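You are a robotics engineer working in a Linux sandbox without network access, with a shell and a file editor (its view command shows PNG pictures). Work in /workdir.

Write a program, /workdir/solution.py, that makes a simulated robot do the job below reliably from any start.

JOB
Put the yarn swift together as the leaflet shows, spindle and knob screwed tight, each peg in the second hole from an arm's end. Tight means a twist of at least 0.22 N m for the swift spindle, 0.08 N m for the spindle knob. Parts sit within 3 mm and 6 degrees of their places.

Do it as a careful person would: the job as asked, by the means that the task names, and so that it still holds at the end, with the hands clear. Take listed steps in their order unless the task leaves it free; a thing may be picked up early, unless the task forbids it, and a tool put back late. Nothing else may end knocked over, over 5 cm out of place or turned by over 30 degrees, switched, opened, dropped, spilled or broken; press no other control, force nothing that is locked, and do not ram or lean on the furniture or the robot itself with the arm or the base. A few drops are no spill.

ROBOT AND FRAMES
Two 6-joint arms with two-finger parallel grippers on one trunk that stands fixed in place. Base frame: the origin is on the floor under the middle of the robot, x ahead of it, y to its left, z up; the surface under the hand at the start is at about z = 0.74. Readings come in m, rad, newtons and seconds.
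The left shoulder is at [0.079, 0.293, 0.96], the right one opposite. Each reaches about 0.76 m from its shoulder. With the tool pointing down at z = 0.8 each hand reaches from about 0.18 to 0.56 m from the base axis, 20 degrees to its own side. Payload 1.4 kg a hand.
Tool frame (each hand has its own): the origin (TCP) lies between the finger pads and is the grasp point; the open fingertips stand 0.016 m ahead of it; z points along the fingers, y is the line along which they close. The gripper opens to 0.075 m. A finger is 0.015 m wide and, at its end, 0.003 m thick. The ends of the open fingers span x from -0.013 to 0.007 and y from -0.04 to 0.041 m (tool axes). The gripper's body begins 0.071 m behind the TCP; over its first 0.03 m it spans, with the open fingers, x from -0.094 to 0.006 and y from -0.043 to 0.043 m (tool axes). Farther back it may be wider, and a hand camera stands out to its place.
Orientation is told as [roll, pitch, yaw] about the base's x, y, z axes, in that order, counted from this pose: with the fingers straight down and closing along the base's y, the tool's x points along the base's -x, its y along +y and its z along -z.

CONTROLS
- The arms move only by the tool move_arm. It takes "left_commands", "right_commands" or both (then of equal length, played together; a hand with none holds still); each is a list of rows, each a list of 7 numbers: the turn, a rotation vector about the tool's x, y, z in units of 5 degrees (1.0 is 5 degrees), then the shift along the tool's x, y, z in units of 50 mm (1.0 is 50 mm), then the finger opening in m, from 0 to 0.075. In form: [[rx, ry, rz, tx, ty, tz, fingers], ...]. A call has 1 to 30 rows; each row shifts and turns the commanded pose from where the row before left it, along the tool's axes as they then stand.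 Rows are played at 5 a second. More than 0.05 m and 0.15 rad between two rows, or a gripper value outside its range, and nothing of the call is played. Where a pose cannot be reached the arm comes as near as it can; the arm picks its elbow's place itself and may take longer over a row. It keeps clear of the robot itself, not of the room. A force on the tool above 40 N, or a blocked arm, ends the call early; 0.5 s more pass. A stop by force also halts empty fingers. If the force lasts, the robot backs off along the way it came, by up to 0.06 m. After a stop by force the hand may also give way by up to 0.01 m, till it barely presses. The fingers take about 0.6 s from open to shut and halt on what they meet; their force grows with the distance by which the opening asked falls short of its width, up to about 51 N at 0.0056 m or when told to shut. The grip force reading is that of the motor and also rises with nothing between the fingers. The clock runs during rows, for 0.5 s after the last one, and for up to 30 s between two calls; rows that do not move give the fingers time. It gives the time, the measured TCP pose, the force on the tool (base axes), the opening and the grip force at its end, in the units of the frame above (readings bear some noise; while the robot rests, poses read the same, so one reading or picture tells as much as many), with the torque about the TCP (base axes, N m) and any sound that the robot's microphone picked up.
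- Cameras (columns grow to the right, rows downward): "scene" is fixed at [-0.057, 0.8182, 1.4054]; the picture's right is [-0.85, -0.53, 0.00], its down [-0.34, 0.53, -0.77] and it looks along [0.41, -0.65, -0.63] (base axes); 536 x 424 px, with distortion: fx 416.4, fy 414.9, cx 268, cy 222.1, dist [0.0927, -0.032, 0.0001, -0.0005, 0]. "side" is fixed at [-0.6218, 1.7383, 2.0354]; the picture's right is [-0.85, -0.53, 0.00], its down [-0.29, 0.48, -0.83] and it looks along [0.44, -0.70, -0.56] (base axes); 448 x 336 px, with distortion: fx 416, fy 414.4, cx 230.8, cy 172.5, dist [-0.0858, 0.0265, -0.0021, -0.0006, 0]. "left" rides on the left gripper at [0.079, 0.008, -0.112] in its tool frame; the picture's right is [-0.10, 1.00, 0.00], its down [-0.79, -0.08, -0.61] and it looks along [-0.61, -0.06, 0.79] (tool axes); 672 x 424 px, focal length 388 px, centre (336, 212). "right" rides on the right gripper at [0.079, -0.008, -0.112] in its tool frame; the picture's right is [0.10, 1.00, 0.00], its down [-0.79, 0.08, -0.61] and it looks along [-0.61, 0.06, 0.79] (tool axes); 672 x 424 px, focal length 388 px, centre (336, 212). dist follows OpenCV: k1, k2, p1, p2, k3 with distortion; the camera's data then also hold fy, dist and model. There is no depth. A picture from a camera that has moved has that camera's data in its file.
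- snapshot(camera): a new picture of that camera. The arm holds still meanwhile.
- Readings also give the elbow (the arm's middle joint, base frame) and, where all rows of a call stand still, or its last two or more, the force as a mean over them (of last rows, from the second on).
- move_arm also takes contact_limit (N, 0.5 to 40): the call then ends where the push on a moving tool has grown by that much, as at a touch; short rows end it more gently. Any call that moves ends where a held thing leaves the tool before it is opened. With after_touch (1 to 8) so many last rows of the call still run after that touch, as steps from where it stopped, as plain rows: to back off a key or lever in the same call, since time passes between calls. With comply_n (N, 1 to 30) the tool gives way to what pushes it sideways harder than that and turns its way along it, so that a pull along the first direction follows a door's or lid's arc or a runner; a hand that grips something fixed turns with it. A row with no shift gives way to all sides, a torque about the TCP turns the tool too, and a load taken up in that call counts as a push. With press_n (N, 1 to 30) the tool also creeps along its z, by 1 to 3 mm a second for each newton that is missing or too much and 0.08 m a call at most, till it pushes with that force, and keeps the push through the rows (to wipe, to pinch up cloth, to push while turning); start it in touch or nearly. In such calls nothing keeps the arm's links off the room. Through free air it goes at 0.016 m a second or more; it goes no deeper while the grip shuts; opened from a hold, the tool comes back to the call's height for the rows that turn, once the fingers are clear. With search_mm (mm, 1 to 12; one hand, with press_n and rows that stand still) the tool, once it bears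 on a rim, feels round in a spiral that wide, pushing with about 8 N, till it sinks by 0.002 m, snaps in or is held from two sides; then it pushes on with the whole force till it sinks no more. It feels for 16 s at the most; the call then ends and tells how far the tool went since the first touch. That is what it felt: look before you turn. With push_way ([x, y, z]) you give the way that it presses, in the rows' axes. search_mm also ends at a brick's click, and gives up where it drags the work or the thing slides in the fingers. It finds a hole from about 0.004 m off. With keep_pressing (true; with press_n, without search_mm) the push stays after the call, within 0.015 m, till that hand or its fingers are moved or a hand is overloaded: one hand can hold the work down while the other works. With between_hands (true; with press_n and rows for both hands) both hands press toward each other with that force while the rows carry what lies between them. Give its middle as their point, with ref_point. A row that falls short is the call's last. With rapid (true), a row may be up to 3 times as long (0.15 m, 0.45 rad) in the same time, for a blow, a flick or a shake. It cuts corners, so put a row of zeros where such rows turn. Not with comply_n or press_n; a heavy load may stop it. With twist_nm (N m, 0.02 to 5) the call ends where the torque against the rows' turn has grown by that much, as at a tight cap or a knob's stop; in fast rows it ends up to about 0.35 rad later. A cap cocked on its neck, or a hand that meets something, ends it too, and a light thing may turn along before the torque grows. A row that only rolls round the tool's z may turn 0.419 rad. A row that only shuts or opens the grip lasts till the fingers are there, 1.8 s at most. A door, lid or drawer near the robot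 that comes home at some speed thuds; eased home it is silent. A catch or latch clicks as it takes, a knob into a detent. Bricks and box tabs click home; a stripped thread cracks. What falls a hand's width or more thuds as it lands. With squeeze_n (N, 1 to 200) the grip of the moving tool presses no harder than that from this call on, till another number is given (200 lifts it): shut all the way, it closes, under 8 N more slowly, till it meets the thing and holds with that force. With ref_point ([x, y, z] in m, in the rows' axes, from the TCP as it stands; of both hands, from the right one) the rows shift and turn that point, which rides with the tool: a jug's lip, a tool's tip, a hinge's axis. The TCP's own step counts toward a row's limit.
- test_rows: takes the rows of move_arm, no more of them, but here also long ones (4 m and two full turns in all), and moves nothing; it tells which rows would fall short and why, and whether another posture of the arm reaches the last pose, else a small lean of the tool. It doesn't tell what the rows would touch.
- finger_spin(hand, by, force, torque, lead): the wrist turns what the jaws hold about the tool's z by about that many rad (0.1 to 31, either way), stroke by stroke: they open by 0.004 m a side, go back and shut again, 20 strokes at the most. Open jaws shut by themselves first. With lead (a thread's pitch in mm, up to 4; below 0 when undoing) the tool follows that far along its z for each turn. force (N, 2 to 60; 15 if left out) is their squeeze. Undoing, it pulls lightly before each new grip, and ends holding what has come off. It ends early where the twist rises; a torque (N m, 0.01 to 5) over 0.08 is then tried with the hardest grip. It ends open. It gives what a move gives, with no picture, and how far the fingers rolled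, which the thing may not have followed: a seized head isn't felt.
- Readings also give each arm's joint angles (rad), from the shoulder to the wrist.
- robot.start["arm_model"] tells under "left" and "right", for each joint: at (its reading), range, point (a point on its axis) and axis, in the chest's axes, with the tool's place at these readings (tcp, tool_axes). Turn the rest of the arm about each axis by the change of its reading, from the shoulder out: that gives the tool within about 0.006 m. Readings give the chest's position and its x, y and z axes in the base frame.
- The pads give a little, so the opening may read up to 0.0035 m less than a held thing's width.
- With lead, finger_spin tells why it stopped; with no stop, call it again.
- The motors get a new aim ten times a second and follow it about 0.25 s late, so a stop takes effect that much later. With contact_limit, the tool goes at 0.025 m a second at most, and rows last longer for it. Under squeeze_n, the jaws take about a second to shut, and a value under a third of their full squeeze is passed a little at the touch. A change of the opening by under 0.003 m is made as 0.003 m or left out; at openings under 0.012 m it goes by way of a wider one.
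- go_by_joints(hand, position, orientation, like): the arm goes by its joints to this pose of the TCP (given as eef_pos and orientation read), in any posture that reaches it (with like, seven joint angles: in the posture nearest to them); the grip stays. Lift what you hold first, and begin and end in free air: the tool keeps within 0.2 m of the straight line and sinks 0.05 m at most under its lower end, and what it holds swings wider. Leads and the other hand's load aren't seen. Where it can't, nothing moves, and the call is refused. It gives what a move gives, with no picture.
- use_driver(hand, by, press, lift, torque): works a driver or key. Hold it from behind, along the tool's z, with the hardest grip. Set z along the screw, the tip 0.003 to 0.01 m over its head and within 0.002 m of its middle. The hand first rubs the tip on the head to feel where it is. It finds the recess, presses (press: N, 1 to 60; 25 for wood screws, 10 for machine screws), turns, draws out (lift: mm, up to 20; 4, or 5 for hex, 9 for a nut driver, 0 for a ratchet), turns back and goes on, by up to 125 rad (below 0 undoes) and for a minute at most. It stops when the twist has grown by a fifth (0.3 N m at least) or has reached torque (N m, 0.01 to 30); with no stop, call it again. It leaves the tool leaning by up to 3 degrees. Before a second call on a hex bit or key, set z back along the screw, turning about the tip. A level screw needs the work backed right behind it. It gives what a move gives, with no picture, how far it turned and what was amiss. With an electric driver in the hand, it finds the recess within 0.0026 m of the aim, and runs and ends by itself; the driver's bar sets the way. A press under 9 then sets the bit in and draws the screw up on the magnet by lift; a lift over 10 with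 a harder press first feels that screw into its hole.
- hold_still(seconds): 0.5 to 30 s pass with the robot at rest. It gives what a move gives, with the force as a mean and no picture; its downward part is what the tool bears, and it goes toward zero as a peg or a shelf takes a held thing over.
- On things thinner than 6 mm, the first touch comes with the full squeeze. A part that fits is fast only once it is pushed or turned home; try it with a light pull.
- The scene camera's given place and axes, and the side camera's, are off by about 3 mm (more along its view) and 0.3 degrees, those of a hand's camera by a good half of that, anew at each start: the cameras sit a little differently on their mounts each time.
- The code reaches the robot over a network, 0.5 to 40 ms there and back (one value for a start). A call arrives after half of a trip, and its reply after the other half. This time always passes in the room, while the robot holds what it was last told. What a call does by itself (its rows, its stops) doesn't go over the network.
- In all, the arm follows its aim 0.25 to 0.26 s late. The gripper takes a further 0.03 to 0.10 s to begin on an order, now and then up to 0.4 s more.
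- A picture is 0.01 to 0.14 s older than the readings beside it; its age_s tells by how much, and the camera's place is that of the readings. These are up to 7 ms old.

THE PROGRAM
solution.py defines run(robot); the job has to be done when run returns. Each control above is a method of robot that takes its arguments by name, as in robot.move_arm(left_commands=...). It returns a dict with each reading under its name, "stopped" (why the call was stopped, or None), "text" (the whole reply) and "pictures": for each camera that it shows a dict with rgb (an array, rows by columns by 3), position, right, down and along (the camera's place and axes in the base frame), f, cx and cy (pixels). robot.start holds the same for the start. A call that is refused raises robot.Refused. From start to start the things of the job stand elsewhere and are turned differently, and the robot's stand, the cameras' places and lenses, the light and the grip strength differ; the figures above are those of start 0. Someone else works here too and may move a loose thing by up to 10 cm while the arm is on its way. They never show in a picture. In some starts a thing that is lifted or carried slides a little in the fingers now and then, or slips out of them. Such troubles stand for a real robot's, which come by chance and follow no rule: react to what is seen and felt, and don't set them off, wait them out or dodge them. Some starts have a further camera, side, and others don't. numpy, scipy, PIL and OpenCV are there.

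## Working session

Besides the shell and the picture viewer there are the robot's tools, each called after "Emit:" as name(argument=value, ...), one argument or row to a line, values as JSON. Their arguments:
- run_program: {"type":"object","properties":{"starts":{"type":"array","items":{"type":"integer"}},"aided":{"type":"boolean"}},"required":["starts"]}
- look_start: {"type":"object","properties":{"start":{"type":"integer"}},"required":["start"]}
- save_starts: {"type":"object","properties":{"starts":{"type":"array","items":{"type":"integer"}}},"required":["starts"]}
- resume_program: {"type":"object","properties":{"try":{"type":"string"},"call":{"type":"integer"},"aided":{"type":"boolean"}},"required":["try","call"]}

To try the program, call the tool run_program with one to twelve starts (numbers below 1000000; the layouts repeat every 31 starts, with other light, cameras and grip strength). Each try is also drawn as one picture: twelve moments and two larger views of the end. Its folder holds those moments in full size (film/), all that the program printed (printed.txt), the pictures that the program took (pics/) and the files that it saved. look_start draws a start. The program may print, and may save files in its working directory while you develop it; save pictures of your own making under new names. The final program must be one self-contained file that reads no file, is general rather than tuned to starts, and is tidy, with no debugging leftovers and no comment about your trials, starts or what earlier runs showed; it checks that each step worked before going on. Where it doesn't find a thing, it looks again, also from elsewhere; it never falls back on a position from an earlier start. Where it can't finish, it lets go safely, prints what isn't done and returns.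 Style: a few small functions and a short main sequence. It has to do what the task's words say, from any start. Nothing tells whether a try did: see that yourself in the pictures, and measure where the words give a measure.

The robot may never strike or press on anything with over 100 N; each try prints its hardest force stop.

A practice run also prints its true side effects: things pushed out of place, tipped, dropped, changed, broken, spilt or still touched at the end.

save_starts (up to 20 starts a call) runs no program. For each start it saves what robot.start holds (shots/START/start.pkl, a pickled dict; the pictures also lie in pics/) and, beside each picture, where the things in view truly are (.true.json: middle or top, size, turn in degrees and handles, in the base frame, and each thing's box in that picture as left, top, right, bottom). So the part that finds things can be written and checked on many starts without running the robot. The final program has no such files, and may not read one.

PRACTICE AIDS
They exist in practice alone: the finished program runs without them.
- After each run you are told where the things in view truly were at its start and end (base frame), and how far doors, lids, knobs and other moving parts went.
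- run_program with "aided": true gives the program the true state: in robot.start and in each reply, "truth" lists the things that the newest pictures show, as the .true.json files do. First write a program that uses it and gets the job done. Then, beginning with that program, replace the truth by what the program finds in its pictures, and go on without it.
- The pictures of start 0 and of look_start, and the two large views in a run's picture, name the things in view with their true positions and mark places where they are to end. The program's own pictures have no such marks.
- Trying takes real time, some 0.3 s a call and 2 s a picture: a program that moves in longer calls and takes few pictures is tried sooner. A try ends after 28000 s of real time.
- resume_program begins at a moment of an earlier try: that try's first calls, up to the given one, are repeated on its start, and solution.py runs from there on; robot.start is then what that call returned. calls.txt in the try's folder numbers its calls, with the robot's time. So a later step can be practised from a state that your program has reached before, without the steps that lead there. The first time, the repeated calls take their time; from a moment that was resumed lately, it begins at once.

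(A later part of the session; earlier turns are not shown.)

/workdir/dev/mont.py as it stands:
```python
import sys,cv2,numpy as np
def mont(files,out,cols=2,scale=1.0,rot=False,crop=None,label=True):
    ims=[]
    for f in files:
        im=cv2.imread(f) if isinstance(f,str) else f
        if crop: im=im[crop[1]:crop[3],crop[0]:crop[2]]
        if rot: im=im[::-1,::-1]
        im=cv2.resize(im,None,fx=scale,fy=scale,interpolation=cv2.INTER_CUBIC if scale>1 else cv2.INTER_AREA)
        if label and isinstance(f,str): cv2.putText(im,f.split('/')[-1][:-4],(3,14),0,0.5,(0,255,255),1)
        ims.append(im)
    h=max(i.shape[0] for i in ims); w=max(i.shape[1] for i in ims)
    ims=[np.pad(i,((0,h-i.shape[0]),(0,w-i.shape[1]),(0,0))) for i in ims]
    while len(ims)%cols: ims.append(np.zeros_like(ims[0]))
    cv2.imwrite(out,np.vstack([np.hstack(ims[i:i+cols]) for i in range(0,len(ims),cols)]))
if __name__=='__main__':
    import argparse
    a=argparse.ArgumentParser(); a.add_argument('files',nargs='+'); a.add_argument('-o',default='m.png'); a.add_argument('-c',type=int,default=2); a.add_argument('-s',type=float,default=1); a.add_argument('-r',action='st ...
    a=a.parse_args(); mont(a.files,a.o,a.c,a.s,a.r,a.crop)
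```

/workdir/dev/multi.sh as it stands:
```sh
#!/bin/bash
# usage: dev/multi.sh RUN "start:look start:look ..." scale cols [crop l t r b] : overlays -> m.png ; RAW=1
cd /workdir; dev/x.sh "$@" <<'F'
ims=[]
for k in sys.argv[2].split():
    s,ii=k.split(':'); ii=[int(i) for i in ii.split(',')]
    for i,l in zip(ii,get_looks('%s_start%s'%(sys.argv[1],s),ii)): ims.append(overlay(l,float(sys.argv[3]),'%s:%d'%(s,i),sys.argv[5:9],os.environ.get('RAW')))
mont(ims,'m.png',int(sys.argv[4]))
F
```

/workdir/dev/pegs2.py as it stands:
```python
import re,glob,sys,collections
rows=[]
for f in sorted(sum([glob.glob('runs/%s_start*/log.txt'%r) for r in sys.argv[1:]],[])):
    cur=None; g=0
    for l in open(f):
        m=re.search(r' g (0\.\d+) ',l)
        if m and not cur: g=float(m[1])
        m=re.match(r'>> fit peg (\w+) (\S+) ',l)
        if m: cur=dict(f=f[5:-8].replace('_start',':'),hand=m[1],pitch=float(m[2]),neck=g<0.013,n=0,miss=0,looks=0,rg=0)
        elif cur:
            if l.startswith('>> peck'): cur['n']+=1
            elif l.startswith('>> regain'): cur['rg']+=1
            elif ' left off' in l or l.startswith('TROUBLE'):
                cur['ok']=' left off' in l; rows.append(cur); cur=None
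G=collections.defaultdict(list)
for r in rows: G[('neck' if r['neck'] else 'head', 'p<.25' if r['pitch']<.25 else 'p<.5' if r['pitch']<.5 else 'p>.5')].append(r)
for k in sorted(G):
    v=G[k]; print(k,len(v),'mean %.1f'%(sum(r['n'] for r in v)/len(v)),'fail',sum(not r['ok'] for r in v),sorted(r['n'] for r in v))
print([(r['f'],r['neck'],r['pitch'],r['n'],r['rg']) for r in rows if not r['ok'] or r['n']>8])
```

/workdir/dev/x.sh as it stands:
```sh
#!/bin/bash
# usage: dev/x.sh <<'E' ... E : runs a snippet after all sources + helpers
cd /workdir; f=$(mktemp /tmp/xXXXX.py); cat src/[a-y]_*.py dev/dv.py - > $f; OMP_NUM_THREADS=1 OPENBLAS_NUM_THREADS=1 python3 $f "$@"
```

Emit:
run_program(
  starts=[364,386,376,378,380,382,387,389,392,396,397,399],
  aided=true,
)

```text
start 364: the program ran to its end; ended at 938 s after 669 calls; force stops 0; side effects: none; picture: runs/041_start364/film.png
truly, at the start (base frame, m): lower swift foot middle [0.41, 0.291, 0.752], turned 0.0 degrees; upper swift foot middle [0.449, 0.519, 0.752], turned 115.0 degrees; bearing ring middle [0.546, 0.127, 0.745], turned 121.0 degrees; swift arm middle [0.266, 0.539, 0.748], turned 106.0 degrees; swift arm middle [0.297, 0.023, 0.748], turned -85.0 degrees; yarn peg middle [0.45, -0.064, 0.805], turned -56.0 degrees; yarn peg middle [0.496, -0.033, 0.805], turned -56.0 degrees; yarn peg middle [0.48, -0.11, 0.805], turned -56.0 degrees; yarn peg middle [0.527, -0.079, 0.805], turned -56.0 degrees; swift spindle middle [0.459, 0.135, 0.757], turned 142.0 degrees; spindle knob middle [0.395, 0.136, 0.751], turned -122.0 degrees; red t-shirt middle [0.395, -0.569, 0.742], its own corners (two of the hem, then the upper outer ends) [[0.178, -0.437, 0.742], [0.204, -0.737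, 0.743], [0.516, -0.79, 0.743], [0.476, -0.331, 0.743]], the middle of its top edge [0.574, -0.554, 0.742], 100% lying open; peg block middle [0.465, -0.036, 0.755], turned -56.0 degrees
truly, at the end (base frame, m): lower swift foot middle [0.387, 0.28, 0.752], turned 79.0 degrees; upper swift foot middle [0.387, 0.28, 0.752], turned -10.0 degrees; bearing ring middle [0.387, 0.28, 0.801], turned 15.0 degrees; swift arm middle [0.387, 0.28, 0.814], turned -14.0 degrees; swift arm middle [0.387, 0.28, 0.814], turned 76.0 degrees; yarn peg middle [0.523, 0.245, 0.857], turned -90.0 degrees; yarn peg middle [0.352, 0.144, 0.857], turned -109.0 degrees; yarn peg middle [0.422, 0.415, 0.857], turned -46.0 degrees; yarn peg middle [0.251, 0.314, 0.857], turned -75.0 degrees; swift spindle middle [0.387, 0.28, 0.789], turned -98.0 degrees; spindle knob middle [0.387, 0.28, 0.835], turned -13.0 degrees; red t-shirt middle [0.395, -0.569, 0.742], its own corners (two of the hem, then the upper outer ends) [[0.178, -0.437, 0.742], [0.204, -0.737, 0.743], [0.516, -0.79, 0.743], [0.476, -0.331, 0.743]], the middle of its top edge [0.574, -0.554, 0.742], 100% lying open
the spindle does not go in; trying again
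The yarn swift is together.

start 386: the program ran to its end; ended at 950 s after 618 calls; force stops 0; side effects: none; picture: runs/041_start386/film.png
truly, at the start (base frame, m): lower swift foot middle [0.489, 0.229, 0.752], turned 96.0 degrees; upper swift foot middle [0.369, 0.253, 0.752], turned -90.0 degrees; bearing ring middle [0.573, -0.101, 0.745], turned -175.0 degrees; swift arm middle [0.305, 0.247, 0.748], turned -92.0 degrees; swift arm middle [0.216, -0.074, 0.748], turned -90.0 degrees; yarn peg middle [0.382, -0.19, 0.805], turned -114.0 degrees; yarn peg middle [0.434, -0.213, 0.805], turned -114.0 degrees; yarn peg middle [0.36, -0.241, 0.805], turned -114.0 degrees; yarn peg middle [0.411, -0.263, 0.805], turned -114.0 degrees; swift spindle middle [0.525, -0.122, 0.757], turned -62.0 degrees; spindle knob middle [0.449, -0.012, 0.751], turned 46.0 degrees; peg block middle [0.414, -0.188, 0.755], turned -114.0 degrees; red t-shirt middle [0.395, -0.77, 0.742], its own corners (two of the hem, then the upper outer ends) [[0.177, -0.637, 0.742], [0.204, -0.937, 0.743], [0.516, -0.99, 0.743], [0.475, -0.531, 0.743]], the middle of its top edge [0.574, -0.754, 0.742], 100% lying open; leaflet middle [0.724, 0.066, 0.873], turned -88.0 degrees
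truly, at the end (base frame, m): lower swift foot middle [0.414, 0.146, 0.752], turned -137.0 degrees; upper swift foot middle [0.414, 0.146, 0.752], turned -46.0 degrees; bearing ring middle [0.414, 0.145, 0.801], turned -148.0 degrees; swift arm middle [0.414, 0.145, 0.814], turned 137.0 degrees; swift arm middle [0.414, 0.145, 0.814], turned -133.0 degrees; yarn peg middle [0.51, 0.247, 0.857], turned -104.0 degrees; yarn peg middle [0.516, 0.049, 0.857], turned -32.0 degrees; yarn peg middle [0.312, 0.242, 0.857], turned 5.0 degrees; yarn peg middle [0.318, 0.044, 0.857], turned -89.0 degrees; swift spindle middle [0.414, 0.146, 0.789], turned 39.0 degrees; spindle knob middle [0.414, 0.146, 0.835], turned -120.0 degrees; red t-shirt middle [0.395, -0.77, 0.742], its own corners (two of the hem, then the upper outer ends) [[0.177, -0.637, 0.742], [0.204, -0.937, 0.743], [0.516, -0.99, 0.743], [0.475, -0.531, 0.743]], the middle of its top edge [0.574, -0.754, 0.742], 100% lying open
the lower arm has slipped; trying again
the lower arm has slipped; trying again
the left arm was stopped: stopped in row 6 (left hand): the held thing left the tool; the commanded pose is now the measured one; trying again
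The yarn swift is together.

start 376: the program ran to its end; ended at 1262 s after 942 calls; force stops 0; side effects: none; picture: runs/041_start376/film.png
truly, at the start (base frame, m): lower swift foot middle [0.528, 0.171, 0.752], turned 28.0 degrees; upper swift foot middle [0.522, 0.358, 0.752], turned -4.0 degrees; bearing ring middle [0.658, -0.151, 0.745], turned -104.0 degrees; swift arm middle [0.284, 0.308, 0.748], turned -85.0 degrees; swift arm middle [0.32, -0.138, 0.748], turned -82.0 degrees; yarn peg middle [0.463, -0.199, 0.805], turned -87.0 degrees; yarn peg middle [0.519, -0.196, 0.805], turned -87.0 degrees; yarn peg middle [0.466, -0.254, 0.805], turned -87.0 degrees; yarn peg middle [0.522, -0.251, 0.805], turned -87.0 degrees; swift spindle middle [0.55, -0.071, 0.757], turned 166.0 degrees; spindle knob middle [0.499, 0.009, 0.751], turned 29.0 degrees; peg block middle [0.491, -0.182, 0.755], turned -87.0 degrees; red t-shirt middle [0.445, -0.72, 0.742], its own corners (two of the hem, then the upper outer ends) [[0.227, -0.587, 0.742], [0.254, -0.887, 0.743], [0.566, -0.94, 0.743], [0.525, -0.481, 0.743]], the middle of its top edge [0.624, -0.704, 0.742], 100% lying open
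truly, at the end (base frame, m): lower swift foot middle [0.448, 0.185, 0.752], turned 39.0 degrees; upper swift foot middle [0.448, 0.185, 0.752], turned -51.0 degrees; bearing ring middle [0.448, 0.185, 0.801], turned -118.0 degrees; swift arm middle [0.448, 0.185, 0.814], turned -49.0 degrees; swift arm middle [0.448, 0.185, 0.814], turned -138.0 degrees; yarn peg middle [0.552, 0.279, 0.857], turned -151.0 degrees; yarn peg middle [0.355, 0.29, 0.857], turned 136.0 degrees; yarn peg middle [0.343, 0.091, 0.857], turned -71.0 degrees; yarn peg middle [0.54, 0.08, 0.857], turned 75.0 degrees; swift spindle middle [0.448, 0.185, 0.789], turned 58.0 degrees; spindle knob middle [0.448, 0.185, 0.835], turned 110.0 degrees; red t-shirt middle [0.445, -0.72, 0.742], its own corners (two of the hem, then the upper outer ends) [[0.227, -0.587, 0.742], [0.254, -0.887, 0.743], [0.566, -0.94, 0.743], [0.525, -0.481, 0.743]], the middle of its top edge [0.624, -0.704, 0.742], 100% lying open
the left arm was stopped: stopped in row 4 (left hand): the held thing left the tool; the commanded pose is now the measured one; trying again
the left arm was stopped: stopped in row 4 (left hand): the held thing left the tool; the commanded pose is now the measured one; trying again
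the upper arm is not where it was; trying again
the upper arm does not go in; trying again
the peg does not go in; trying again
the peg does not go in; trying again
the peg does not go in; trying again
The yarn swift is together.

start 378: the program ran to its end; ended at 835 s after 559 calls; force stops 0; side effects: none; picture: runs/041_start378/film.png
truly, at the start (base frame, m): lower swift foot middle [0.506, 0.175, 0.752], turned -1.0 degrees; upper swift foot middle [0.502, 0.45, 0.752], turned 135.0 degrees; bearing ring middle [0.238, 0.278, 0.745], turned -24.0 degrees; swift arm middle [0.327, 0.327, 0.748], turned -88.0 degrees; swift arm middle [0.269, -0.122, 0.748], turned -89.0 degrees; yarn peg middle [0.497, -0.222, 0.805], turned -63.0 degrees; yarn peg middle [0.547, -0.197, 0.805], turned -63.0 degrees; yarn peg middle [0.522, -0.271, 0.805], turned -63.0 degrees; yarn peg middle [0.572, -0.246, 0.805], turned -63.0 degrees; swift spindle middle [0.495, -0.077, 0.757], turned -12.0 degrees; spindle knob middle [0.544, -0.025, 0.751], turned 13.0 degrees; red t-shirt middle [0.445, -0.72, 0.742], its own corners (two of the hem, then the upper outer ends) [[0.227, -0.587, 0.742], [0.254, -0.887, 0.743], [0.566, -0.94, 0.743], [0.525, -0.481, 0.743]], the middle of its top edge [0.624, -0.704, 0.742], 100% lying open
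truly, at the end (base frame, m): lower swift foot middle [0.388, 0.138, 0.752], turned -108.0 degrees; upper swift foot middle [0.388, 0.138, 0.752], turned 162.0 degrees; bearing ring middle [0.388, 0.138, 0.801], turned 153.0 degrees; swift arm middle [0.388, 0.138, 0.814], turned 162.0 degrees; swift arm middle [0.388, 0.138, 0.814], turned 72.0 degrees; yarn peg middle [0.431, 0.271, 0.857], turned -125.0 degrees; yarn peg middle [0.522, 0.095, 0.857], turned -166.0 degrees; yarn peg middle [0.255, 0.18, 0.857], turned -158.0 degrees; yarn peg middle [0.345, 0.004, 0.857], turned -3.0 degrees; swift spindle middle [0.388, 0.138, 0.789], turned 50.0 degrees; spindle knob middle [0.388, 0.138, 0.835], turned -49.0 degrees; red t-shirt middle [0.445, -0.72, 0.742], its own corners (two of the hem, then the upper outer ends) [[0.227, -0.587, 0.742], [0.254, -0.887, 0.743], [0.566, -0.94, 0.743], [0.525, -0.481, 0.743]], the middle of its top edge [0.624, -0.704, 0.742], 100% lying open
the lower foot is not where it was; trying again
The yarn swift is together.

start 380: the program ran to its end; ended at 732 s after 531 calls; force stops 0; side effects: none; picture: runs/041_start380/film.png
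truly, at the start (base frame, m): lower swift foot middle [0.512, 0.233, 0.752], turned -94.0 degrees; upper swift foot middle [0.335, 0.402, 0.752], turned -83.0 degrees; bearing ring middle [0.348, 0.219, 0.745], turned 173.0 degrees; swift arm middle [0.203, 0.201, 0.748], turned 88.0 degrees; swift arm middle [0.307, -0.054, 0.748], turned -102.0 degrees; yarn peg middle [0.47, -0.195, 0.805], turned -87.0 degrees; yarn peg middle [0.525, -0.192, 0.805], turned -87.0 degrees; yarn peg middle [0.472, -0.25, 0.805], turned -87.0 degrees; yarn peg middle [0.528, -0.247, 0.805], turned -87.0 degrees; swift spindle middle [0.522, -0.122, 0.795], turned -87.0 degrees; spindle knob middle [0.445, -0.035, 0.751], turned -26.0 degrees; red t-shirt middle [0.395, -0.719, 0.742], its own corners (two of the hem, then the upper outer ends) [[0.178, -0.587, 0.742], [0.204, -0.887, 0.743], [0.516, -0.94, 0.743], [0.476, -0.481, 0.743]], the middle of its top edge [0.575, -0.704, 0.742], 100% lying open; leaflet middle [0.712, 0.104, 0.873], turned -87.0 degrees; peg block middle [0.497, -0.179, 0.755], turned -87.0 degrees
truly, at the end (base frame, m): lower swift foot middle [0.4, 0.12, 0.752], turned -108.0 degrees; upper swift foot middle [0.4, 0.12, 0.752], turned -18.0 degrees; bearing ring middle [0.4, 0.12, 0.801], turned 172.0 degrees; swift arm middle [0.4, 0.12, 0.814], turned 165.0 degrees; swift arm middle [0.4, 0.12, 0.814], turned -105.0 degrees; yarn peg middle [0.265, 0.158, 0.857], turned 32.0 degrees; yarn peg middle [0.438, 0.255, 0.857], turned -94.0 degrees; yarn peg middle [0.363, -0.015, 0.857], turned -105.0 degrees; yarn peg middle [0.535, 0.083, 0.857], turned -62.0 degrees; swift spindle middle [0.4, 0.12, 0.789], turned -64.0 degrees; spindle knob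 middle [0.4, 0.12, 0.835], turned 76.0 degrees; red t-shirt middle [0.395, -0.719, 0.742], its own corners (two of the hem, then the upper outer ends) [[0.178, -0.587, 0.742], [0.204, -0.887, 0.743], [0.516, -0.94, 0.743], [0.476, -0.481, 0.743]], the middle of its top edge [0.575, -0.704, 0.742], 100% lying open
The yarn swift is together.

start 382: the program ran to its end; ended at 682 s after 496 calls; force stops 0; side effects: none; picture: runs/041_start382/film.png
truly, at the start (base frame, m): lower swift foot middle [0.406, 0.128, 0.752], turned -2.0 degrees; upper swift foot middle [0.485, 0.336, 0.752], turned -148.0 degrees; bearing ring middle [0.22, 0.023, 0.745], turned -139.0 degrees; swift arm middle [0.261, 0.4, 0.748], turned 82.0 degrees; swift arm middle [0.334, -0.166, 0.748], turned -100.0 degrees; yarn peg middle [0.446, -0.192, 0.805], turned -82.0 degrees; yarn peg middle [0.501, -0.184, 0.805], turned -82.0 degrees; yarn peg middle [0.454, -0.246, 0.805], turned -82.0 degrees; yarn peg middle [0.509, -0.238, 0.805], turned -82.0 degrees; swift spindle middle [0.551, 0.017, 0.757], turned 57.0 degrees; spindle knob middle [0.47, -0.008, 0.751], turned -151.0 degrees; red t-shirt middle [0.395, -0.72, 0.742], its own corners (two of the hem, then the upper outer ends) [[0.177, -0.587, 0.742], [0.204, -0.887, 0.743], [0.516, -0.94, 0.743], [0.475, -0.481, 0.743]], the middle of its top edge [0.574, -0.704, 0.742], 100% lying open; peg block middle [0.472, -0.173, 0.755], turned -82.0 degrees; leaflet middle [0.734, 0.13, 0.873], turned -90.0 degrees
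truly, at the end (base frame, m): lower swift foot middle [0.415, 0.17, 0.752], turned 43.0 degrees; upper swift foot middle [0.415, 0.17, 0.752], turned 134.0 degrees; bearing ring middle [0.415, 0.17, 0.801], turned -84.0 degrees; swift arm middle [0.415, 0.17, 0.814], turned -46.0 degrees; swift arm middle [0.415, 0.17, 0.814], turned 44.0 degrees; yarn peg middle [0.516, 0.267, 0.857], turned -76.0 degrees; yarn peg middle [0.318, 0.27, 0.857], turned -74.0 degrees; yarn peg middle [0.314, 0.073, 0.857], turned -77.0 degrees; yarn peg middle [0.512, 0.069, 0.857], turned -95.0 degrees; swift spindle middle [0.415, 0.17, 0.789], turned 85.0 degrees; spindle knob middle [0.415, 0.17, 0.835], turned -34.0 degrees; red t-shirt middle [0.395, -0.72, 0.742], its own corners (two of the hem, then the upper outer ends) [[0.177, -0.587, 0.742], [0.204, -0.887, 0.743], [0.516, -0.94, 0.743], [0.475, -0.481, 0.743]], the middle of its top edge [0.574, -0.704, 0.742], 100% lying open
The yarn swift is together.

start 387: the program ran to its end; ended at 731 s after 525 calls; force stops 0; side effects: none; picture: runs/041_start387/film.png
truly, at the start (base frame, m): lower swift foot middle [0.465, 0.299, 0.752], turned 7.0 degrees; upper swift foot middle [0.467, 0.553, 0.752], turned 91.0 degrees; bearing ring middle [0.416, 0.149, 0.745], turned 109.0 degrees; swift arm middle [0.324, 0.544, 0.748], turned 115.0 degrees; swift arm middle [0.332, 0.035, 0.748], turned -92.0 degrees; yarn peg middle [0.46, -0.044, 0.805], turned -97.0 degrees; yarn peg middle [0.515, -0.051, 0.805], turned -97.0 degrees; yarn peg middle [0.453, -0.099, 0.805], turned -97.0 degrees; yarn peg middle [0.508, -0.106, 0.805], turned -97.0 degrees; swift spindle middle [0.524, 0.018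, 0.795], turned -97.0 degrees; spindle knob middle [0.576, 0.153, 0.751], turned 23.0 degrees; red t-shirt middle [0.445, -0.57, 0.742], its own corners (two of the hem, then the upper outer ends) [[0.227, -0.437, 0.742], [0.254, -0.737, 0.743], [0.566, -0.79, 0.743], [0.525, -0.331, 0.743]], the middle of its top edge [0.624, -0.554, 0.742], 100% lying open; peg block middle [0.489, -0.033, 0.755], turned -97.0 degrees
truly, at the end (base frame, m): lower swift foot middle [0.38, 0.19, 0.752], turned 58.0 degrees; upper swift foot middle [0.38, 0.19, 0.752], turned -31.0 degrees; bearing ring middle [0.38, 0.19, 0.801], turned 106.0 degrees; swift arm middle [0.38, 0.19, 0.814], turned -31.0 degrees; swift arm middle [0.38, 0.19, 0.814], turned -121.0 degrees; yarn peg middle [0.452, 0.31, 0.857], turned 29.0 degrees; yarn peg middle [0.5, 0.118, 0.857], turned -120.0 degrees; yarn peg middle [0.308, 0.07, 0.857], turned -56.0 degrees; yarn peg middle [0.26, 0.263, 0.857], turned -137.0 degrees; swift spindle middle [0.38, 0.19, 0.789], turned -30.0 degrees; spindle knob middle [0.38, 0.19, 0.835], turned -23.0 degrees; red t-shirt middle [0.445, -0.57, 0.742], its own corners (two of the hem, then the upper outer ends) [[0.227, -0.437, 0.742], [0.254, -0.737, 0.743], [0.566, -0.79, 0.743], [0.525, -0.331, 0.743]], the middle of its top edge [0.624, -0.554, 0.742], 100% lying open
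The yarn swift is together.

start 389: the program ran to its end; ended at 597 s after 444 calls; force stops 0; side effects: none; picture: runs/041_start389/film.png
truly, at the start (base frame, m): lower swift foot middle [0.332, 0.231, 0.752], turned -1.0 degrees; upper swift foot middle [0.481, 0.509, 0.752], turned 179.0 degrees; bearing ring middle [0.566, 0.32, 0.745], turned 154.0 degrees; swift arm middle [0.225, 0.497, 0.748], turned -99.0 degrees; swift arm middle [0.241, -0.016, 0.748], turned -76.0 degrees; yarn peg middle [0.383, -0.028, 0.805], turned -117.0 degrees; yarn peg middle [0.433, -0.054, 0.805], turned -117.0 degrees; yarn peg middle [0.358, -0.077, 0.805], turned -117.0 degrees; yarn peg middle [0.408, -0.103, 0.805], turned -117.0 degrees; swift spindle middle [0.465, 0.009, 0.795], turned -117.0 degrees; spindle knob middle [0.554, 0.142, 0.751], turned -9.0 degrees; red t-shirt middle [0.395, -0.619, 0.742], its own corners (two of the hem, then the upper outer ends) [[0.178, -0.487, 0.742], [0.204, -0.787, 0.743], [0.516, -0.84, 0.743], [0.476, -0.381, 0.743]], the middle of its top edge [0.574, -0.604, 0.742], 100% lying open; peg block middle [0.415, -0.027, 0.755], turned -117.0 degrees; leaflet middle [0.734, 0.23, 0.873], turned -90.0 degrees
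truly, at the end (base frame, m): lower swift foot middle [0.382, 0.208, 0.752], turned 44.0 degrees; upper swift foot middle [0.382, 0.208, 0.752], turned 134.0 degrees; bearing ring middle [0.382, 0.207, 0.801], turned 156.0 degrees; swift arm middle [0.382, 0.208, 0.814], turned 138.0 degrees; swift arm middle [0.382, 0.208, 0.814], turned 48.0 degrees; yarn peg middle [0.476, 0.311, 0.857], turned -10.0 degrees; yarn peg middle [0.485, 0.113, 0.857], turned -58.0 degrees; yarn peg middle [0.278, 0.302, 0.857], turned 1.0 degrees; yarn peg middle [0.287, 0.104, 0.857], turned -117.0 degrees; swift spindle middle [0.382, 0.208, 0.789], turned -65.0 degrees; spindle knob middle [0.382, 0.208, 0.835], turned -23.0 degrees; red t-shirt middle [0.395, -0.619, 0.742], its own corners (two of the hem, then the upper outer ends) [[0.178, -0.487, 0.742], [0.204, -0.787, 0.743], [0.516, -0.84, 0.743], [0.476, -0.381, 0.743]], the middle of its top edge [0.574, -0.604, 0.742], 100% lying open
The yarn swift is together.

start 392: the program ran to its end; ended at 712 s after 499 calls; force stops 0; side effects: none; picture: runs/041_start392/film.png
truly, at the start (base frame, m): lower swift foot middle [0.411, 0.145, 0.752], turned 1.0 degrees; upper swift foot middle [0.398, 0.37, 0.752], turned -119.0 degrees; bearing ring middle [0.517, 0.048, 0.745], turned 65.0 degrees; swift arm middle [0.204, 0.327, 0.748], turned -89.0 degrees; swift arm middle [0.27, -0.144, 0.748], turned -96.0 degrees; yarn peg middle [0.388, -0.17, 0.805], turned -78.0 degrees; yarn peg middle [0.442, -0.158, 0.805], turned -78.0 degrees; yarn peg middle [0.399, -0.224, 0.805], turned -78.0 degrees; yarn peg middle [0.454, -0.212, 0.805], turned -78.0 degrees; swift spindle middle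 [0.542, -0.066, 0.756], turned -95.0 degrees; spindle knob middle [0.368, 0.075, 0.751], turned -165.0 degrees; peg block middle [0.412, -0.149, 0.755], turned -78.0 degrees; leaflet middle [0.702, 0.089, 0.873], turned -87.0 degrees
truly, at the end (base frame, m): lower swift foot middle [0.424, 0.152, 0.752], turned -2.0 degrees; upper swift foot middle [0.424, 0.151, 0.752], turned 89.0 degrees; bearing ring middle [0.424, 0.151, 0.801], turned -27.0 degrees; swift arm middle [0.423, 0.151, 0.814], turned 92.0 degrees; swift arm middle [0.424, 0.152, 0.814], turned 2.0 degrees; yarn peg middle [0.418, 0.291, 0.857], turned 47.0 degrees; yarn peg middle [0.284, 0.146, 0.857], turned -12.0 degrees; yarn peg middle [0.563, 0.157, 0.857], turned -99.0 degrees; yarn peg middle [0.429, 0.011, 0.857], turned -90.0 degrees; swift spindle middle [0.424, 0.152, 0.789], turned 167.0 degrees; spindle knob middle [0.424, 0.152, 0.835], turned -31.0 degrees; red t-shirt middle [0.395, -0.72, 0.742], its own corners (two of the hem, then the upper outer ends) [[0.177, -0.587, 0.742], [0.204, -0.887, 0.743], [0.516, -0.94, 0.743], [0.475, -0.481, 0.743]], the middle of its top edge [0.574, -0.704, 0.742], 100% lying open
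The yarn swift is together.

start 396: the program ran to its end; ended at 848 s after 582 calls; force stops 0; side effects: none; picture: runs/041_start396/film.png
truly, at the start (base frame, m): lower swift foot middle [0.559, 0.291, 0.752], turned -167.0 degrees; upper swift foot middle [0.572, 0.561, 0.752], turned -84.0 degrees; bearing ring middle [0.542, 0.201, 0.745], turned -166.0 degrees; swift arm middle [0.324, 0.41, 0.748], turned -103.0 degrees; swift arm middle [0.368, -0.064, 0.748], turned -84.0 degrees; yarn peg middle [0.468, -0.076, 0.805], turned -81.0 degrees; yarn peg middle [0.524, -0.068, 0.805], turned -81.0 degrees; yarn peg middle [0.477, -0.131, 0.805], turned -81.0 degrees; yarn peg middle [0.532, -0.122, 0.805], turned -81.0 degrees; swift spindle middle [0.638, 0.163, 0.757], turned -44.0 degrees; spindle knob middle [0.564, 0.137, 0.751], turned 171.0 degrees; red t-shirt middle [0.495, -0.62, 0.742], its own corners (two of the hem, then the upper outer ends) [[0.277, -0.487, 0.742], [0.304, -0.787, 0.743], [0.616, -0.84, 0.743], [0.575, -0.381, 0.743]], the middle of its top edge [0.674, -0.604, 0.742], 100% lying open
truly, at the end (base frame, m): lower swift foot middle [0.405, 0.262, 0.752], turned -152.0 degrees; upper swift foot middle [0.405, 0.262, 0.752], turned 118.0 degrees; bearing ring middle [0.405, 0.261, 0.801], turned 70.0 degrees; swift arm middle [0.405, 0.262, 0.814], turned 118.0 degrees; swift arm middle [0.405, 0.262, 0.814], turned 28.0 degrees; yarn peg middle [0.528, 0.328, 0.857], turned -95.0 degrees; yarn peg middle [0.471, 0.139, 0.857], turned -105.0 degrees; yarn peg middle [0.282, 0.195, 0.857], turned -58.0 degrees; yarn peg middle [0.338, 0.385, 0.857], turned -75.0 degrees; swift spindle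 middle [0.405, 0.262, 0.789], turned 53.0 degrees; spindle knob middle [0.405, 0.262, 0.835], turned -88.0 degrees; red t-shirt middle [0.495, -0.62, 0.742], its own corners (two of the hem, then the upper outer ends) [[0.277, -0.487, 0.742], [0.304, -0.787, 0.743], [0.616, -0.84, 0.743], [0.575, -0.381, 0.743]], the middle of its top edge [0.674, -0.604, 0.742], 100% lying open
the feet do not go into each other; trying again
The yarn swift is together.

start 397: the program ran to its end; ended at 857 s after 557 calls; force stops 0; side effects: none; picture: runs/041_start397/film.png
truly, at the start (base frame, m): lower swift foot middle [0.202, 0.008, 0.752], turned -83.0 degrees; upper swift foot middle [0.523, 0.368, 0.752], turned 76.0 degrees; bearing ring middle [0.398, 0.149, 0.745], turned -106.0 degrees; swift arm middle [0.294, 0.329, 0.748], turned -87.0 degrees; swift arm middle [0.327, -0.143, 0.748], turned -88.0 degrees; yarn peg middle [0.485, -0.206, 0.805], turned -121.0 degrees; yarn peg middle [0.533, -0.234, 0.805], turned -121.0 degrees; yarn peg middle [0.457, -0.253, 0.805], turned -121.0 degrees; yarn peg middle [0.505, -0.282, 0.805], turned -121.0 degrees; swift spindle middle [0.653, -0.252, 0.758], turned 64.0 degrees; spindle knob middle [0.464, 0.044, 0.751], turned 56.0 degrees; red t-shirt middle [0.395, -0.769, 0.742], its own corners (two of the hem, then the upper outer ends) [[0.178, -0.637, 0.742], [0.204, -0.937, 0.743], [0.516, -0.99, 0.743], [0.476, -0.531, 0.743]], the middle of its top edge [0.575, -0.754, 0.742], 100% lying open
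truly, at the end (base frame, m): lower swift foot middle [0.405, 0.089, 0.752], turned -1.0 degrees; upper swift foot middle [0.405, 0.089, 0.752], turned -91.0 degrees; bearing ring middle [0.405, 0.09, 0.801], turned 132.0 degrees; swift arm middle [0.405, 0.089, 0.814], turned -92.0 degrees; swift arm middle [0.405, 0.089, 0.814], turned 178.0 degrees; yarn peg middle [0.545, 0.085, 0.857], turned -51.0 degrees; yarn peg middle [0.409, 0.229, 0.857], turned -122.0 degrees; yarn peg middle [0.265, 0.094, 0.857], turned -61.0 degrees; yarn peg middle [0.4, -0.051, 0.857], turned -151.0 degrees; swift spindle middle [0.405, 0.089, 0.789], turned -164.0 degrees; spindle knob middle [0.405, 0.089, 0.835], turned 177.0 degrees; red t-shirt middle [0.395, -0.769, 0.742], its own corners (two of the hem, then the upper outer ends) [[0.178, -0.637, 0.742], [0.204, -0.937, 0.743], [0.516, -0.99, 0.743], [0.476, -0.531, 0.743]], the middle of its top edge [0.575, -0.754, 0.742], 100% lying open
the left arm was stopped: stopped in row 3 (left hand): the held thing left the tool; the commanded pose is now the measured one; trying again
the left arm was stopped: stopped in row 1 (left hand): the held thing left the tool; the commanded pose is now the measured one; trying again
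The yarn swift is together.

start 399: the program ran to its end; ended at 848 s after 604 calls; force stops 0; side effects: none; picture: runs/041_start399/film.png
truly, at the start (base frame, m): lower swift foot middle [0.416, 0.189, 0.752], turned 174.0 degrees; upper swift foot middle [0.582, 0.361, 0.752], turned 48.0 degrees; bearing ring middle [0.291, 0.08, 0.745], turned -165.0 degrees; swift arm middle [0.374, 0.464, 0.748], turned -72.0 degrees; swift arm middle [0.367, -0.074, 0.748], turned -96.0 degrees; yarn peg middle [0.45, -0.169, 0.805], turned -92.0 degrees; yarn peg middle [0.506, -0.172, 0.805], turned -92.0 degrees; yarn peg middle [0.448, -0.224, 0.805], turned -92.0 degrees; yarn peg middle [0.504, -0.227, 0.805], turned -92.0 degrees; swift spindle middle [0.548, -0.044, 0.757], turned 179.0 degrees; spindle knob middle [0.514, 0.081, 0.751], turned 112.0 degrees; red t-shirt middle [0.495, -0.67, 0.742], its own corners (two of the hem, then the upper outer ends) [[0.277, -0.537, 0.742], [0.304, -0.837, 0.743], [0.616, -0.89, 0.743], [0.575, -0.431, 0.743]], the middle of its top edge [0.674, -0.654, 0.742], 100% lying open; peg block middle [0.479, -0.156, 0.755], turned -92.0 degrees
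truly, at the end (base frame, m): lower swift foot middle [0.396, 0.27, 0.752], turned -121.0 degrees; upper swift foot middle [0.396, 0.27, 0.752], turned -30.0 degrees; bearing ring middle [0.396, 0.27, 0.801], turned 62.0 degrees; swift arm middle [0.396, 0.269, 0.814], turned 152.0 degrees; swift arm middle [0.396, 0.27, 0.814], turned 62.0 degrees; yarn peg middle [0.52, 0.205, 0.857], turned -62.0 degrees; yarn peg middle [0.46, 0.394, 0.857], turned 32.0 degrees; yarn peg middle [0.331, 0.145, 0.857], turned -88.0 degrees; yarn peg middle [0.272, 0.334, 0.857], turned -84.0 degrees; swift spindle middle [0.396, 0.27, 0.789], turned 78.0 degrees; spindle knob middle [0.396, 0.27, 0.835], turned -160.0 degrees; red t-shirt middle [0.495, -0.67, 0.742], its own corners (two of the hem, then the upper outer ends) [[0.277, -0.537, 0.742], [0.304, -0.837, 0.743], [0.616, -0.89, 0.743], [0.575, -0.431, 0.743]], the middle of its top edge [0.674, -0.654, 0.742], 100% lying open
the peg does not go in; trying again
The yarn swift is together.
```

```bash
cd /workdir; cp solution.py bak/dev_041.py; for d in runs/041_*; do echo "${d:14}: $(grep -h 'lap[12]' $d/log.txt | sed 's/.*>> //; s/  */ /g' | cut -c1-44 | head -14 | tr '\n' '|')"; done; python3 dev/pegs2.py 041; python3 dev/st.py 041 | cut -c1-220
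```

```text
364: lap1 -10 [-1.8 -9. -5.9]|lap2 [ 0.8 0. -21.3]|
376: lap1 -10 [-0.5 -9.3 -9.3]|lap2 [ 0.7 0.9 -19.5]|
378: lap1 -10 [ -1. -10.2 -7.2]|lap2 [ 0.9 0. -21.6]|
380: lap1 -10 [-1. -9.2 -8.2]|lap2 [ 0.7 0.2 -21.4]|
382: lap1 -10 [-1. -8.6 -6.5]|lap2 [ 0.4 2.4 -20.6]|
386: lap1 -10 [-1.2 -9.9 -7.5]|lap2 [ -0.7 0.3 -18.4]|
387: lap1 -10 [ 0.2 -11.1 -7.7]|lap2 [ 0.6 0. -21.2]|
389: lap1 -10 [-1.9 -9.2 -7.8]|lap2 [ 0.7 0. -21.3]|
392: lap1 -10 [-0.8 -8. -6.4]|lap2 [ -1.1 0.9 -19.3]|
396: lap1 -10 [ 0.3 -8. -11.8]|lap2 [-2. 1.2 -9.7]|lap1 -8.5 [-0.9 -6.9 -6.5]|lap2 [ 0.9 1.5 -7.1]|lap1 -11.5 [ 2.3 -9.6 -4.5]|lap2 [ 5.6 17.1 -8.6]|lap1 -7.5 [ 0.6 -7.5 -3.8]|lap2 [ 2.7 20.3 -8.4]|lap1 -10 [ 0.3 -10.7 -10.3]|lap2 [ 0.7 0.1 -20.8]|
397: lap1 -10 [-1.2 -7.3 -8.6]|lap2 [ -0.2 0.1 -20. ]|
399: lap1 -10 [ 0.5 -9.1 -10.7]|lap2 [ 1.2 -0.1 -21.1]|
('head', 'p<.5') 15 mean 1.5 fail 0 [1, 1, 1, 1, 1, 1, 1, 1, 1, 2, 2, 2, 2, 2, 3]
('head', 'p>.5') 13 mean 4.8 fail 3 [1, 1, 1, 1, 2, 2, 2, 2, 3, 5, 14, 14, 14]
('neck', 'p>.5') 24 mean 2.6 fail 1 [1, 1, 1, 1, 1, 1, 1, 1, 1, 1, 1, 1, 1, 1, 1, 2, 2, 3, 3, 4, 4, 4, 12, 14]
[('041:376', False, 0.92, 14, 0), ('041:376', False, 0.9, 14, 0), ('041:376', False, 0.91, 14, 0), ('041:386', True, 0.61, 12, 0), ('041:399', True, 0.59, 14, 14)]
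# 364  survey@61/L7|R s1@101/L17|X s2@127/L24|f.HHHHHHH.HHHHHHH........f..HHHHHH........f...HH..HH.....f.....HH.HH.... <L109 spindle does not go in>f.H s3@423/L118| s4@546/L131|f..HHHHH s5@588/L145|f.HHH s6@628/L156|f...
# 376  survey@41/L5| !!L7 left the tool; the commanded pose  <L7 left arm was stopped: stopped in r> !!L7 left the tool; the commanded pose  !!L10 left the tool; the commanded pose  <L10 "> !!L10 left the tool; the comma
# 378  survey@49/L8|R <L14 lower foot is not where it was> s1@103/L20|X s2@128/L27|Rf..H s3@211/L42| s4@333/L55|f...HHHHH s5@378/L70|f..HHH s6@410/L82|f..HHHH s7@452/L95|f....H s8@490/L107| s9@610/L120|.HH.H s10@661/L132
# 380  survey@36/L5|R s1@75/L15|X s2@100/L22|f...HH...HH s3@154/L39| s4@279/L53|f..HHHH s5@318/L66|f..HHH s6@374/L80|f....HHHH s7@417/L95|f..H s8@454/L105| s9@576/L118|..H s10@612/L128|....H s11@663/L142|.H s12@687/L150|
# 382  survey@42/L6| s1@60/L11|X s2@83/L18|f...H s3@125/L29| s4@251/L42|f...HHHH s5@287/L56|f.HHH s6@319/L67|f.HHHH s7@358/L79|f...H s8@395/L90| s9@516/L102|..H s10@557/L112|.H s11@585/L120|.H s12@624/L128|..H s13@663/L1
# 386  survey@69/L8|RR <L16 lower arm has slipped> !!L16 left the tool; the commanded pose  <L16 "> s1@164/L22| !!L25 left the tool; the commanded pose  <L25 left arm was stopped: stopped in r> !!L25 left the tool; the c
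# 387  survey@39/L5|RR s1@115/L20|X s2@142/L27|f.H s3@169/L36| s4@291/L50|f....HHHHH s5@341/L66|f..HHH s6@384/L78|f..HH s7@420/L89|f..H s8@461/L99| s9@573/L112|..H s10@613/L123|.H s11@650/L131|...H s12@687/L143|..H s13@7
# 389  survey@27/L5| s1@45/L10|X s2@69/L17|f.H s3@95/L26| s4@210/L39|f.HHHH s5@242/L51|f.HHH s6@278/L62|f.HH s7@311/L72|f.H s8@342/L81| s9@452/L93|..HH s10@491/L104|.H s11@528/L112|.H s12@554/L120|...H s13@588/L132| s14@
# 392  survey@44/L5|R s1@65/L10|X s2@93/L17|Rf.H s3@173/L31| s4@291/L44|f.HHHH s5@324/L56|f.HHH s6@388/L69|f....HHHH s7@431/L84|f...H s8@469/L95| s9@583/L107|.H s10@614/L115|.H s11@638/L123|.H s12@675/L131|.H s13@703/L13
# 396  survey@104/L13|R s1@149/L23|XXXX <L38 feet do not go into each other>X s2@248/L47|Rf.HH s3@312/L62| s4@441/L75|f..HHHHH s5@481/L89|f..HHH s6@515/L101|f...HHHHH s7@563/L116|f.H s8@593/L125| s9@708/L137|.H s10@737/L
# 397  survey@47/L5|RRR !!L18 left the tool; the commanded pose  <L18 left arm was stopped: stopped in r> !!L18 left the tool; the commanded pose R s1@206/L31| !!L34 left the tool; the commanded pose  <L34 "> !!L34 left 
# 399  survey@42/L5|R s1@83/L15|X s2@107/L22|f..H s3@138/L32| s4@262/L45|f...HHHHH s5@308/L60|f..HHH s6@345/L72|f...HHH s7@383/L85|f..H s8@418/L95| s9@531/L107|.H s10@570/L115|.............. <L148 peg does not go in>.H..
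```

```bash
cd /workdir && sed -n '/checkpoint step1/,/checkpoint step2/p' runs/041_start396/log.txt | cut -c1-140 | sed -n 10,62p; dev/multi.sh 041 "396:27,28,29,31,32,34,35,37,38" 0.8 3
```

```text
   #73 158.9s l 1r  [0.5681, 0.6016, 0.7612] F [1.0, 0.1, 2.4] M [-0.06, 0.07, 0.07] g 0.0459 60 
   #74 160.2s l 4r  [0.5596, 0.5968, 0.7734] F [-3.2, -0.7, -2.0] M [0.05, -0.05, 0.0] g 0.0459 60 
 look 26 left Ufoot(0,4,-2|0.3)
>> fit upper foot left 0.6 [ 0.1   0.48  2.26  0.04  1.04 -0.83]
   #76 167.9s l 30r  [0.4388, 0.2408, 0.8241] F [2.7, 0.7, -1.6] M [-0.05, -0.03, 0.02] g 0.0456 60 
   #77 170.0s l 8r  [0.3813, 0.1923, 0.7997] F [0.2, 1.6, -1.3] M [-0.04, -0.03, -0.02] g 0.0456 60 
 look 27 left Lfoot Ufoot Uarm(2,-0,0|0.2) block(-1,-1,-0|0.2) spindle ring knob peg peg peg. peg.
   #79 171.5s l 1r  [0.3926, 0.197, 0.7889] F [-1.5, 0.5, -1.9] M [-0.05, -0.04, 0.01] g 0.0456 60 
 look 28 left Lfoot(0,1,-0|0.2) Ufoot Uarm(1,-0,0|0.1) spindle block ring knob peg. peg. peg. peg.
   #81 174.4s l 8r  [0.3989, 0.2076, 0.7766] F [-0.6, -0.4, -1.6] M [-0.04, -0.07, 0.01] g 0.0456 59 
>> lap1 -10 [  0.3  -8.  -11.8]
   #82 176.6s l 8r  [0.4138, 0.2131, 0.7729] F [-0.3, 1.2, 8.9] M [-0.13, 0.16, -0.05] g 0.0440 49 
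   #83 177.8s l 3r  [0.4141, 0.2126, 0.7725] F [-4.0, 1.0, 3.5] M [-0.11, -0.11, -0.03] g 0.0437 48 
 look 29 left Lfoot! Ufoot(-0,2,5|6.5) Uarm spindle block ring knob peg peg. Lfoot!
>> lap2 [-2.   1.2 -9.7]
   #85 181.0s l 5r  [0.3947, 0.1945, 0.7948] F [2.0, 1.3, -1.8] M [-0.07, -0.02, -0.04] g 0.0437 48 
 look 30 left Lfoot(-2,4,-1|0.5) Uarm(0,-0,1|0.1) Ufoot spindle block ring knob peg peg peg
   #87 182.6s l 1r  [0.4021, 0.2024, 0.79] F [-0.6, -0.5, -1.5] M [-0.07, -0.05, 0.01] g 0.0437 48 
 look 31 left Lfoot(-1,3,1|0.4) Uarm(1,0,-1|0.2) Ufoot block spindle ring knob peg peg
   #89 185.8s l 8r  [0.4059, 0.2159, 0.7798] F [-1.3, 1.2, -0.1] M [-0.02, -0.02, 0.07] g 0.0437 48 
>> lap1 -8.5 [-0.9 -6.9 -6.5]
   #90 188.0s l 8r  [0.4294, 0.2241, 0.7723] F [1.6, 3.7, 6.1] M [-0.05, 0.41, -0.45] g 0.0437 48 
   #91 189.2s l 3r  [0.4313, 0.2238, 0.773] F [-3.8, 0.9, 3.8] M [-0.09, -0.12, 0.0] g 0.0435 59 
 look 32 left Lfoot! Uarm Ufoot(-0,-1,5|6.4) spindle(-0,-1,-0|0.1) ring peg block knob peg. Lfoot(1,-1,-0|0.4)
>> lap2 [ 0.9  1.5 -7.1]
   #93 192.3s l 5r  [0.4117, 0.209, 0.7949] F [0.8, 1.5, -2.1] M [-0.06, -0.07, -0.01] g 0.0435 60 
 look 33 left Lfoot(-1,2,-0|0.4) Uarm(-0,-0,1|0.1) Ufoot spindle block ring knob peg peg
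   #95 194.1s l 1r  [0.4154, 0.217, 0.789] F [-1.3, 0.0, -2.2] M [-0.05, -0.03, 0.03] g 0.0435 59 
 look 34 left Lfoot Uarm Ufoot spindle(0,1,0|0.1) block ring knob peg peg
   #97 197.3s l 8r  [0.4214, 0.2237, 0.7804] F [-4.7, 0.9, 4.7] M [0.2, -0.01, 0.07] g 0.0437 59 
>> lap1 -11.5 [ 2.3 -9.6 -4.5]
   #98 199.4s l 8r  [0.443, 0.2341, 0.7741] F [1.9, 6.4, 15.2] M [0.37, 1.47, -1.1] g 0.0437 60 
 look 35 left Lfoot! Uarm(-1,0,-1|0.2) Ufoot(0,-1,1|1.6) spindle(-0,-1,-1|0.1) ring block peg. knob. Lfoot!
>> lap2 [ 5.6 17.1 -8.6]
   #100 202.8s l 6r  [0.4091, 0.212, 0.7949] F [1.6, 0.5, -3.1] M [-0.07, -0.03, -0.02] g 0.0435 59 
 look 36 left Lfoot(1,-4,0|0.4) Uarm Ufoot spindle(0,-1,1|0.2) block ring peg knob peg
   #102 204.3s l 1r  [0.4162, 0.2146, 0.7898] F [-0.2, -0.9, -1.8] M [-0.11, -0.07, 0.02] g 0.0437 59 
 look 37 left Lfoot Uarm Ufoot(0,-1,-3|3.3) spindle(1,2,0|0.2) block ring knob peg peg
   #104 207.7s l 8r  [0.4227, 0.2261, 0.7812] F [-1.4, 0.0, -0.9] M [-0.09, -0.04, 0.0] g 0.0435 60 
>> lap1 -7.5 [ 0.6 -7.5 -3.8]
   #105 209.9s l 8r  [0.4448, 0.2372, 0.7747] F [-0.6, 4.5, 8.9] M [0.13, 0.48, -0.48] g 0.0437 60 
 look 38 left Lfoot! Uarm(-1,0,-1|0.2) Ufoot(0,-0,1|2.0) spindle(-0,-1,-1|0.2) ring block knob. Lfoot!
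>> lap2 [ 2.7 20.3 -8.4]
   #107 213.1s l 6r  [0.409, 0.2144, 0.7935] F [1.0, 0.6, -2.4] M [-0.1, -0.02, -0.03] g 0.0435 60 
TROUBLE mount the feet do not go into each other
== checkpoint trouble_107 call 107 t 213
   #108 214.5s l 4r  [0.4037, 0.2143, 0.8296] F [0.4, 0.0, -2.5] M [-0.05, -0.09, 0.0] g 0.0435 59 
   #109 219.6s l 17r  [0.2811, -0.221, 0.7786] F [-1.3, 1.2, -1.6] M [-0.05, 0.0, 0.0] g 0.0435 59 
 look 39 left Uarm(1,1,-1|0.3) Ufoot
   #111 221.2s l 3r  [0.2864, -0.2269, 0.7638] F [-0.7, 0.9, 0.2] M [0.19, -0.01, 0.08] g 0.0435 60 
   #112 222.5s l 1r  [0.288, -0.2309, 0.7677] F [0.6, 0.5, 0.1] M [0.07, 0.01, 0.0] g 0.0575 0 
   #113 223.8s l 4r  [0.2916, -0.2371, 0.8157] F [-0.4, 0.2, -0.2] M [-0.04, -0.03, 0.01] g 0.0575 0 
 look 40 left Ufoot(-2,8,-1|0.3) Uarm(1,1,0|0.2)
```

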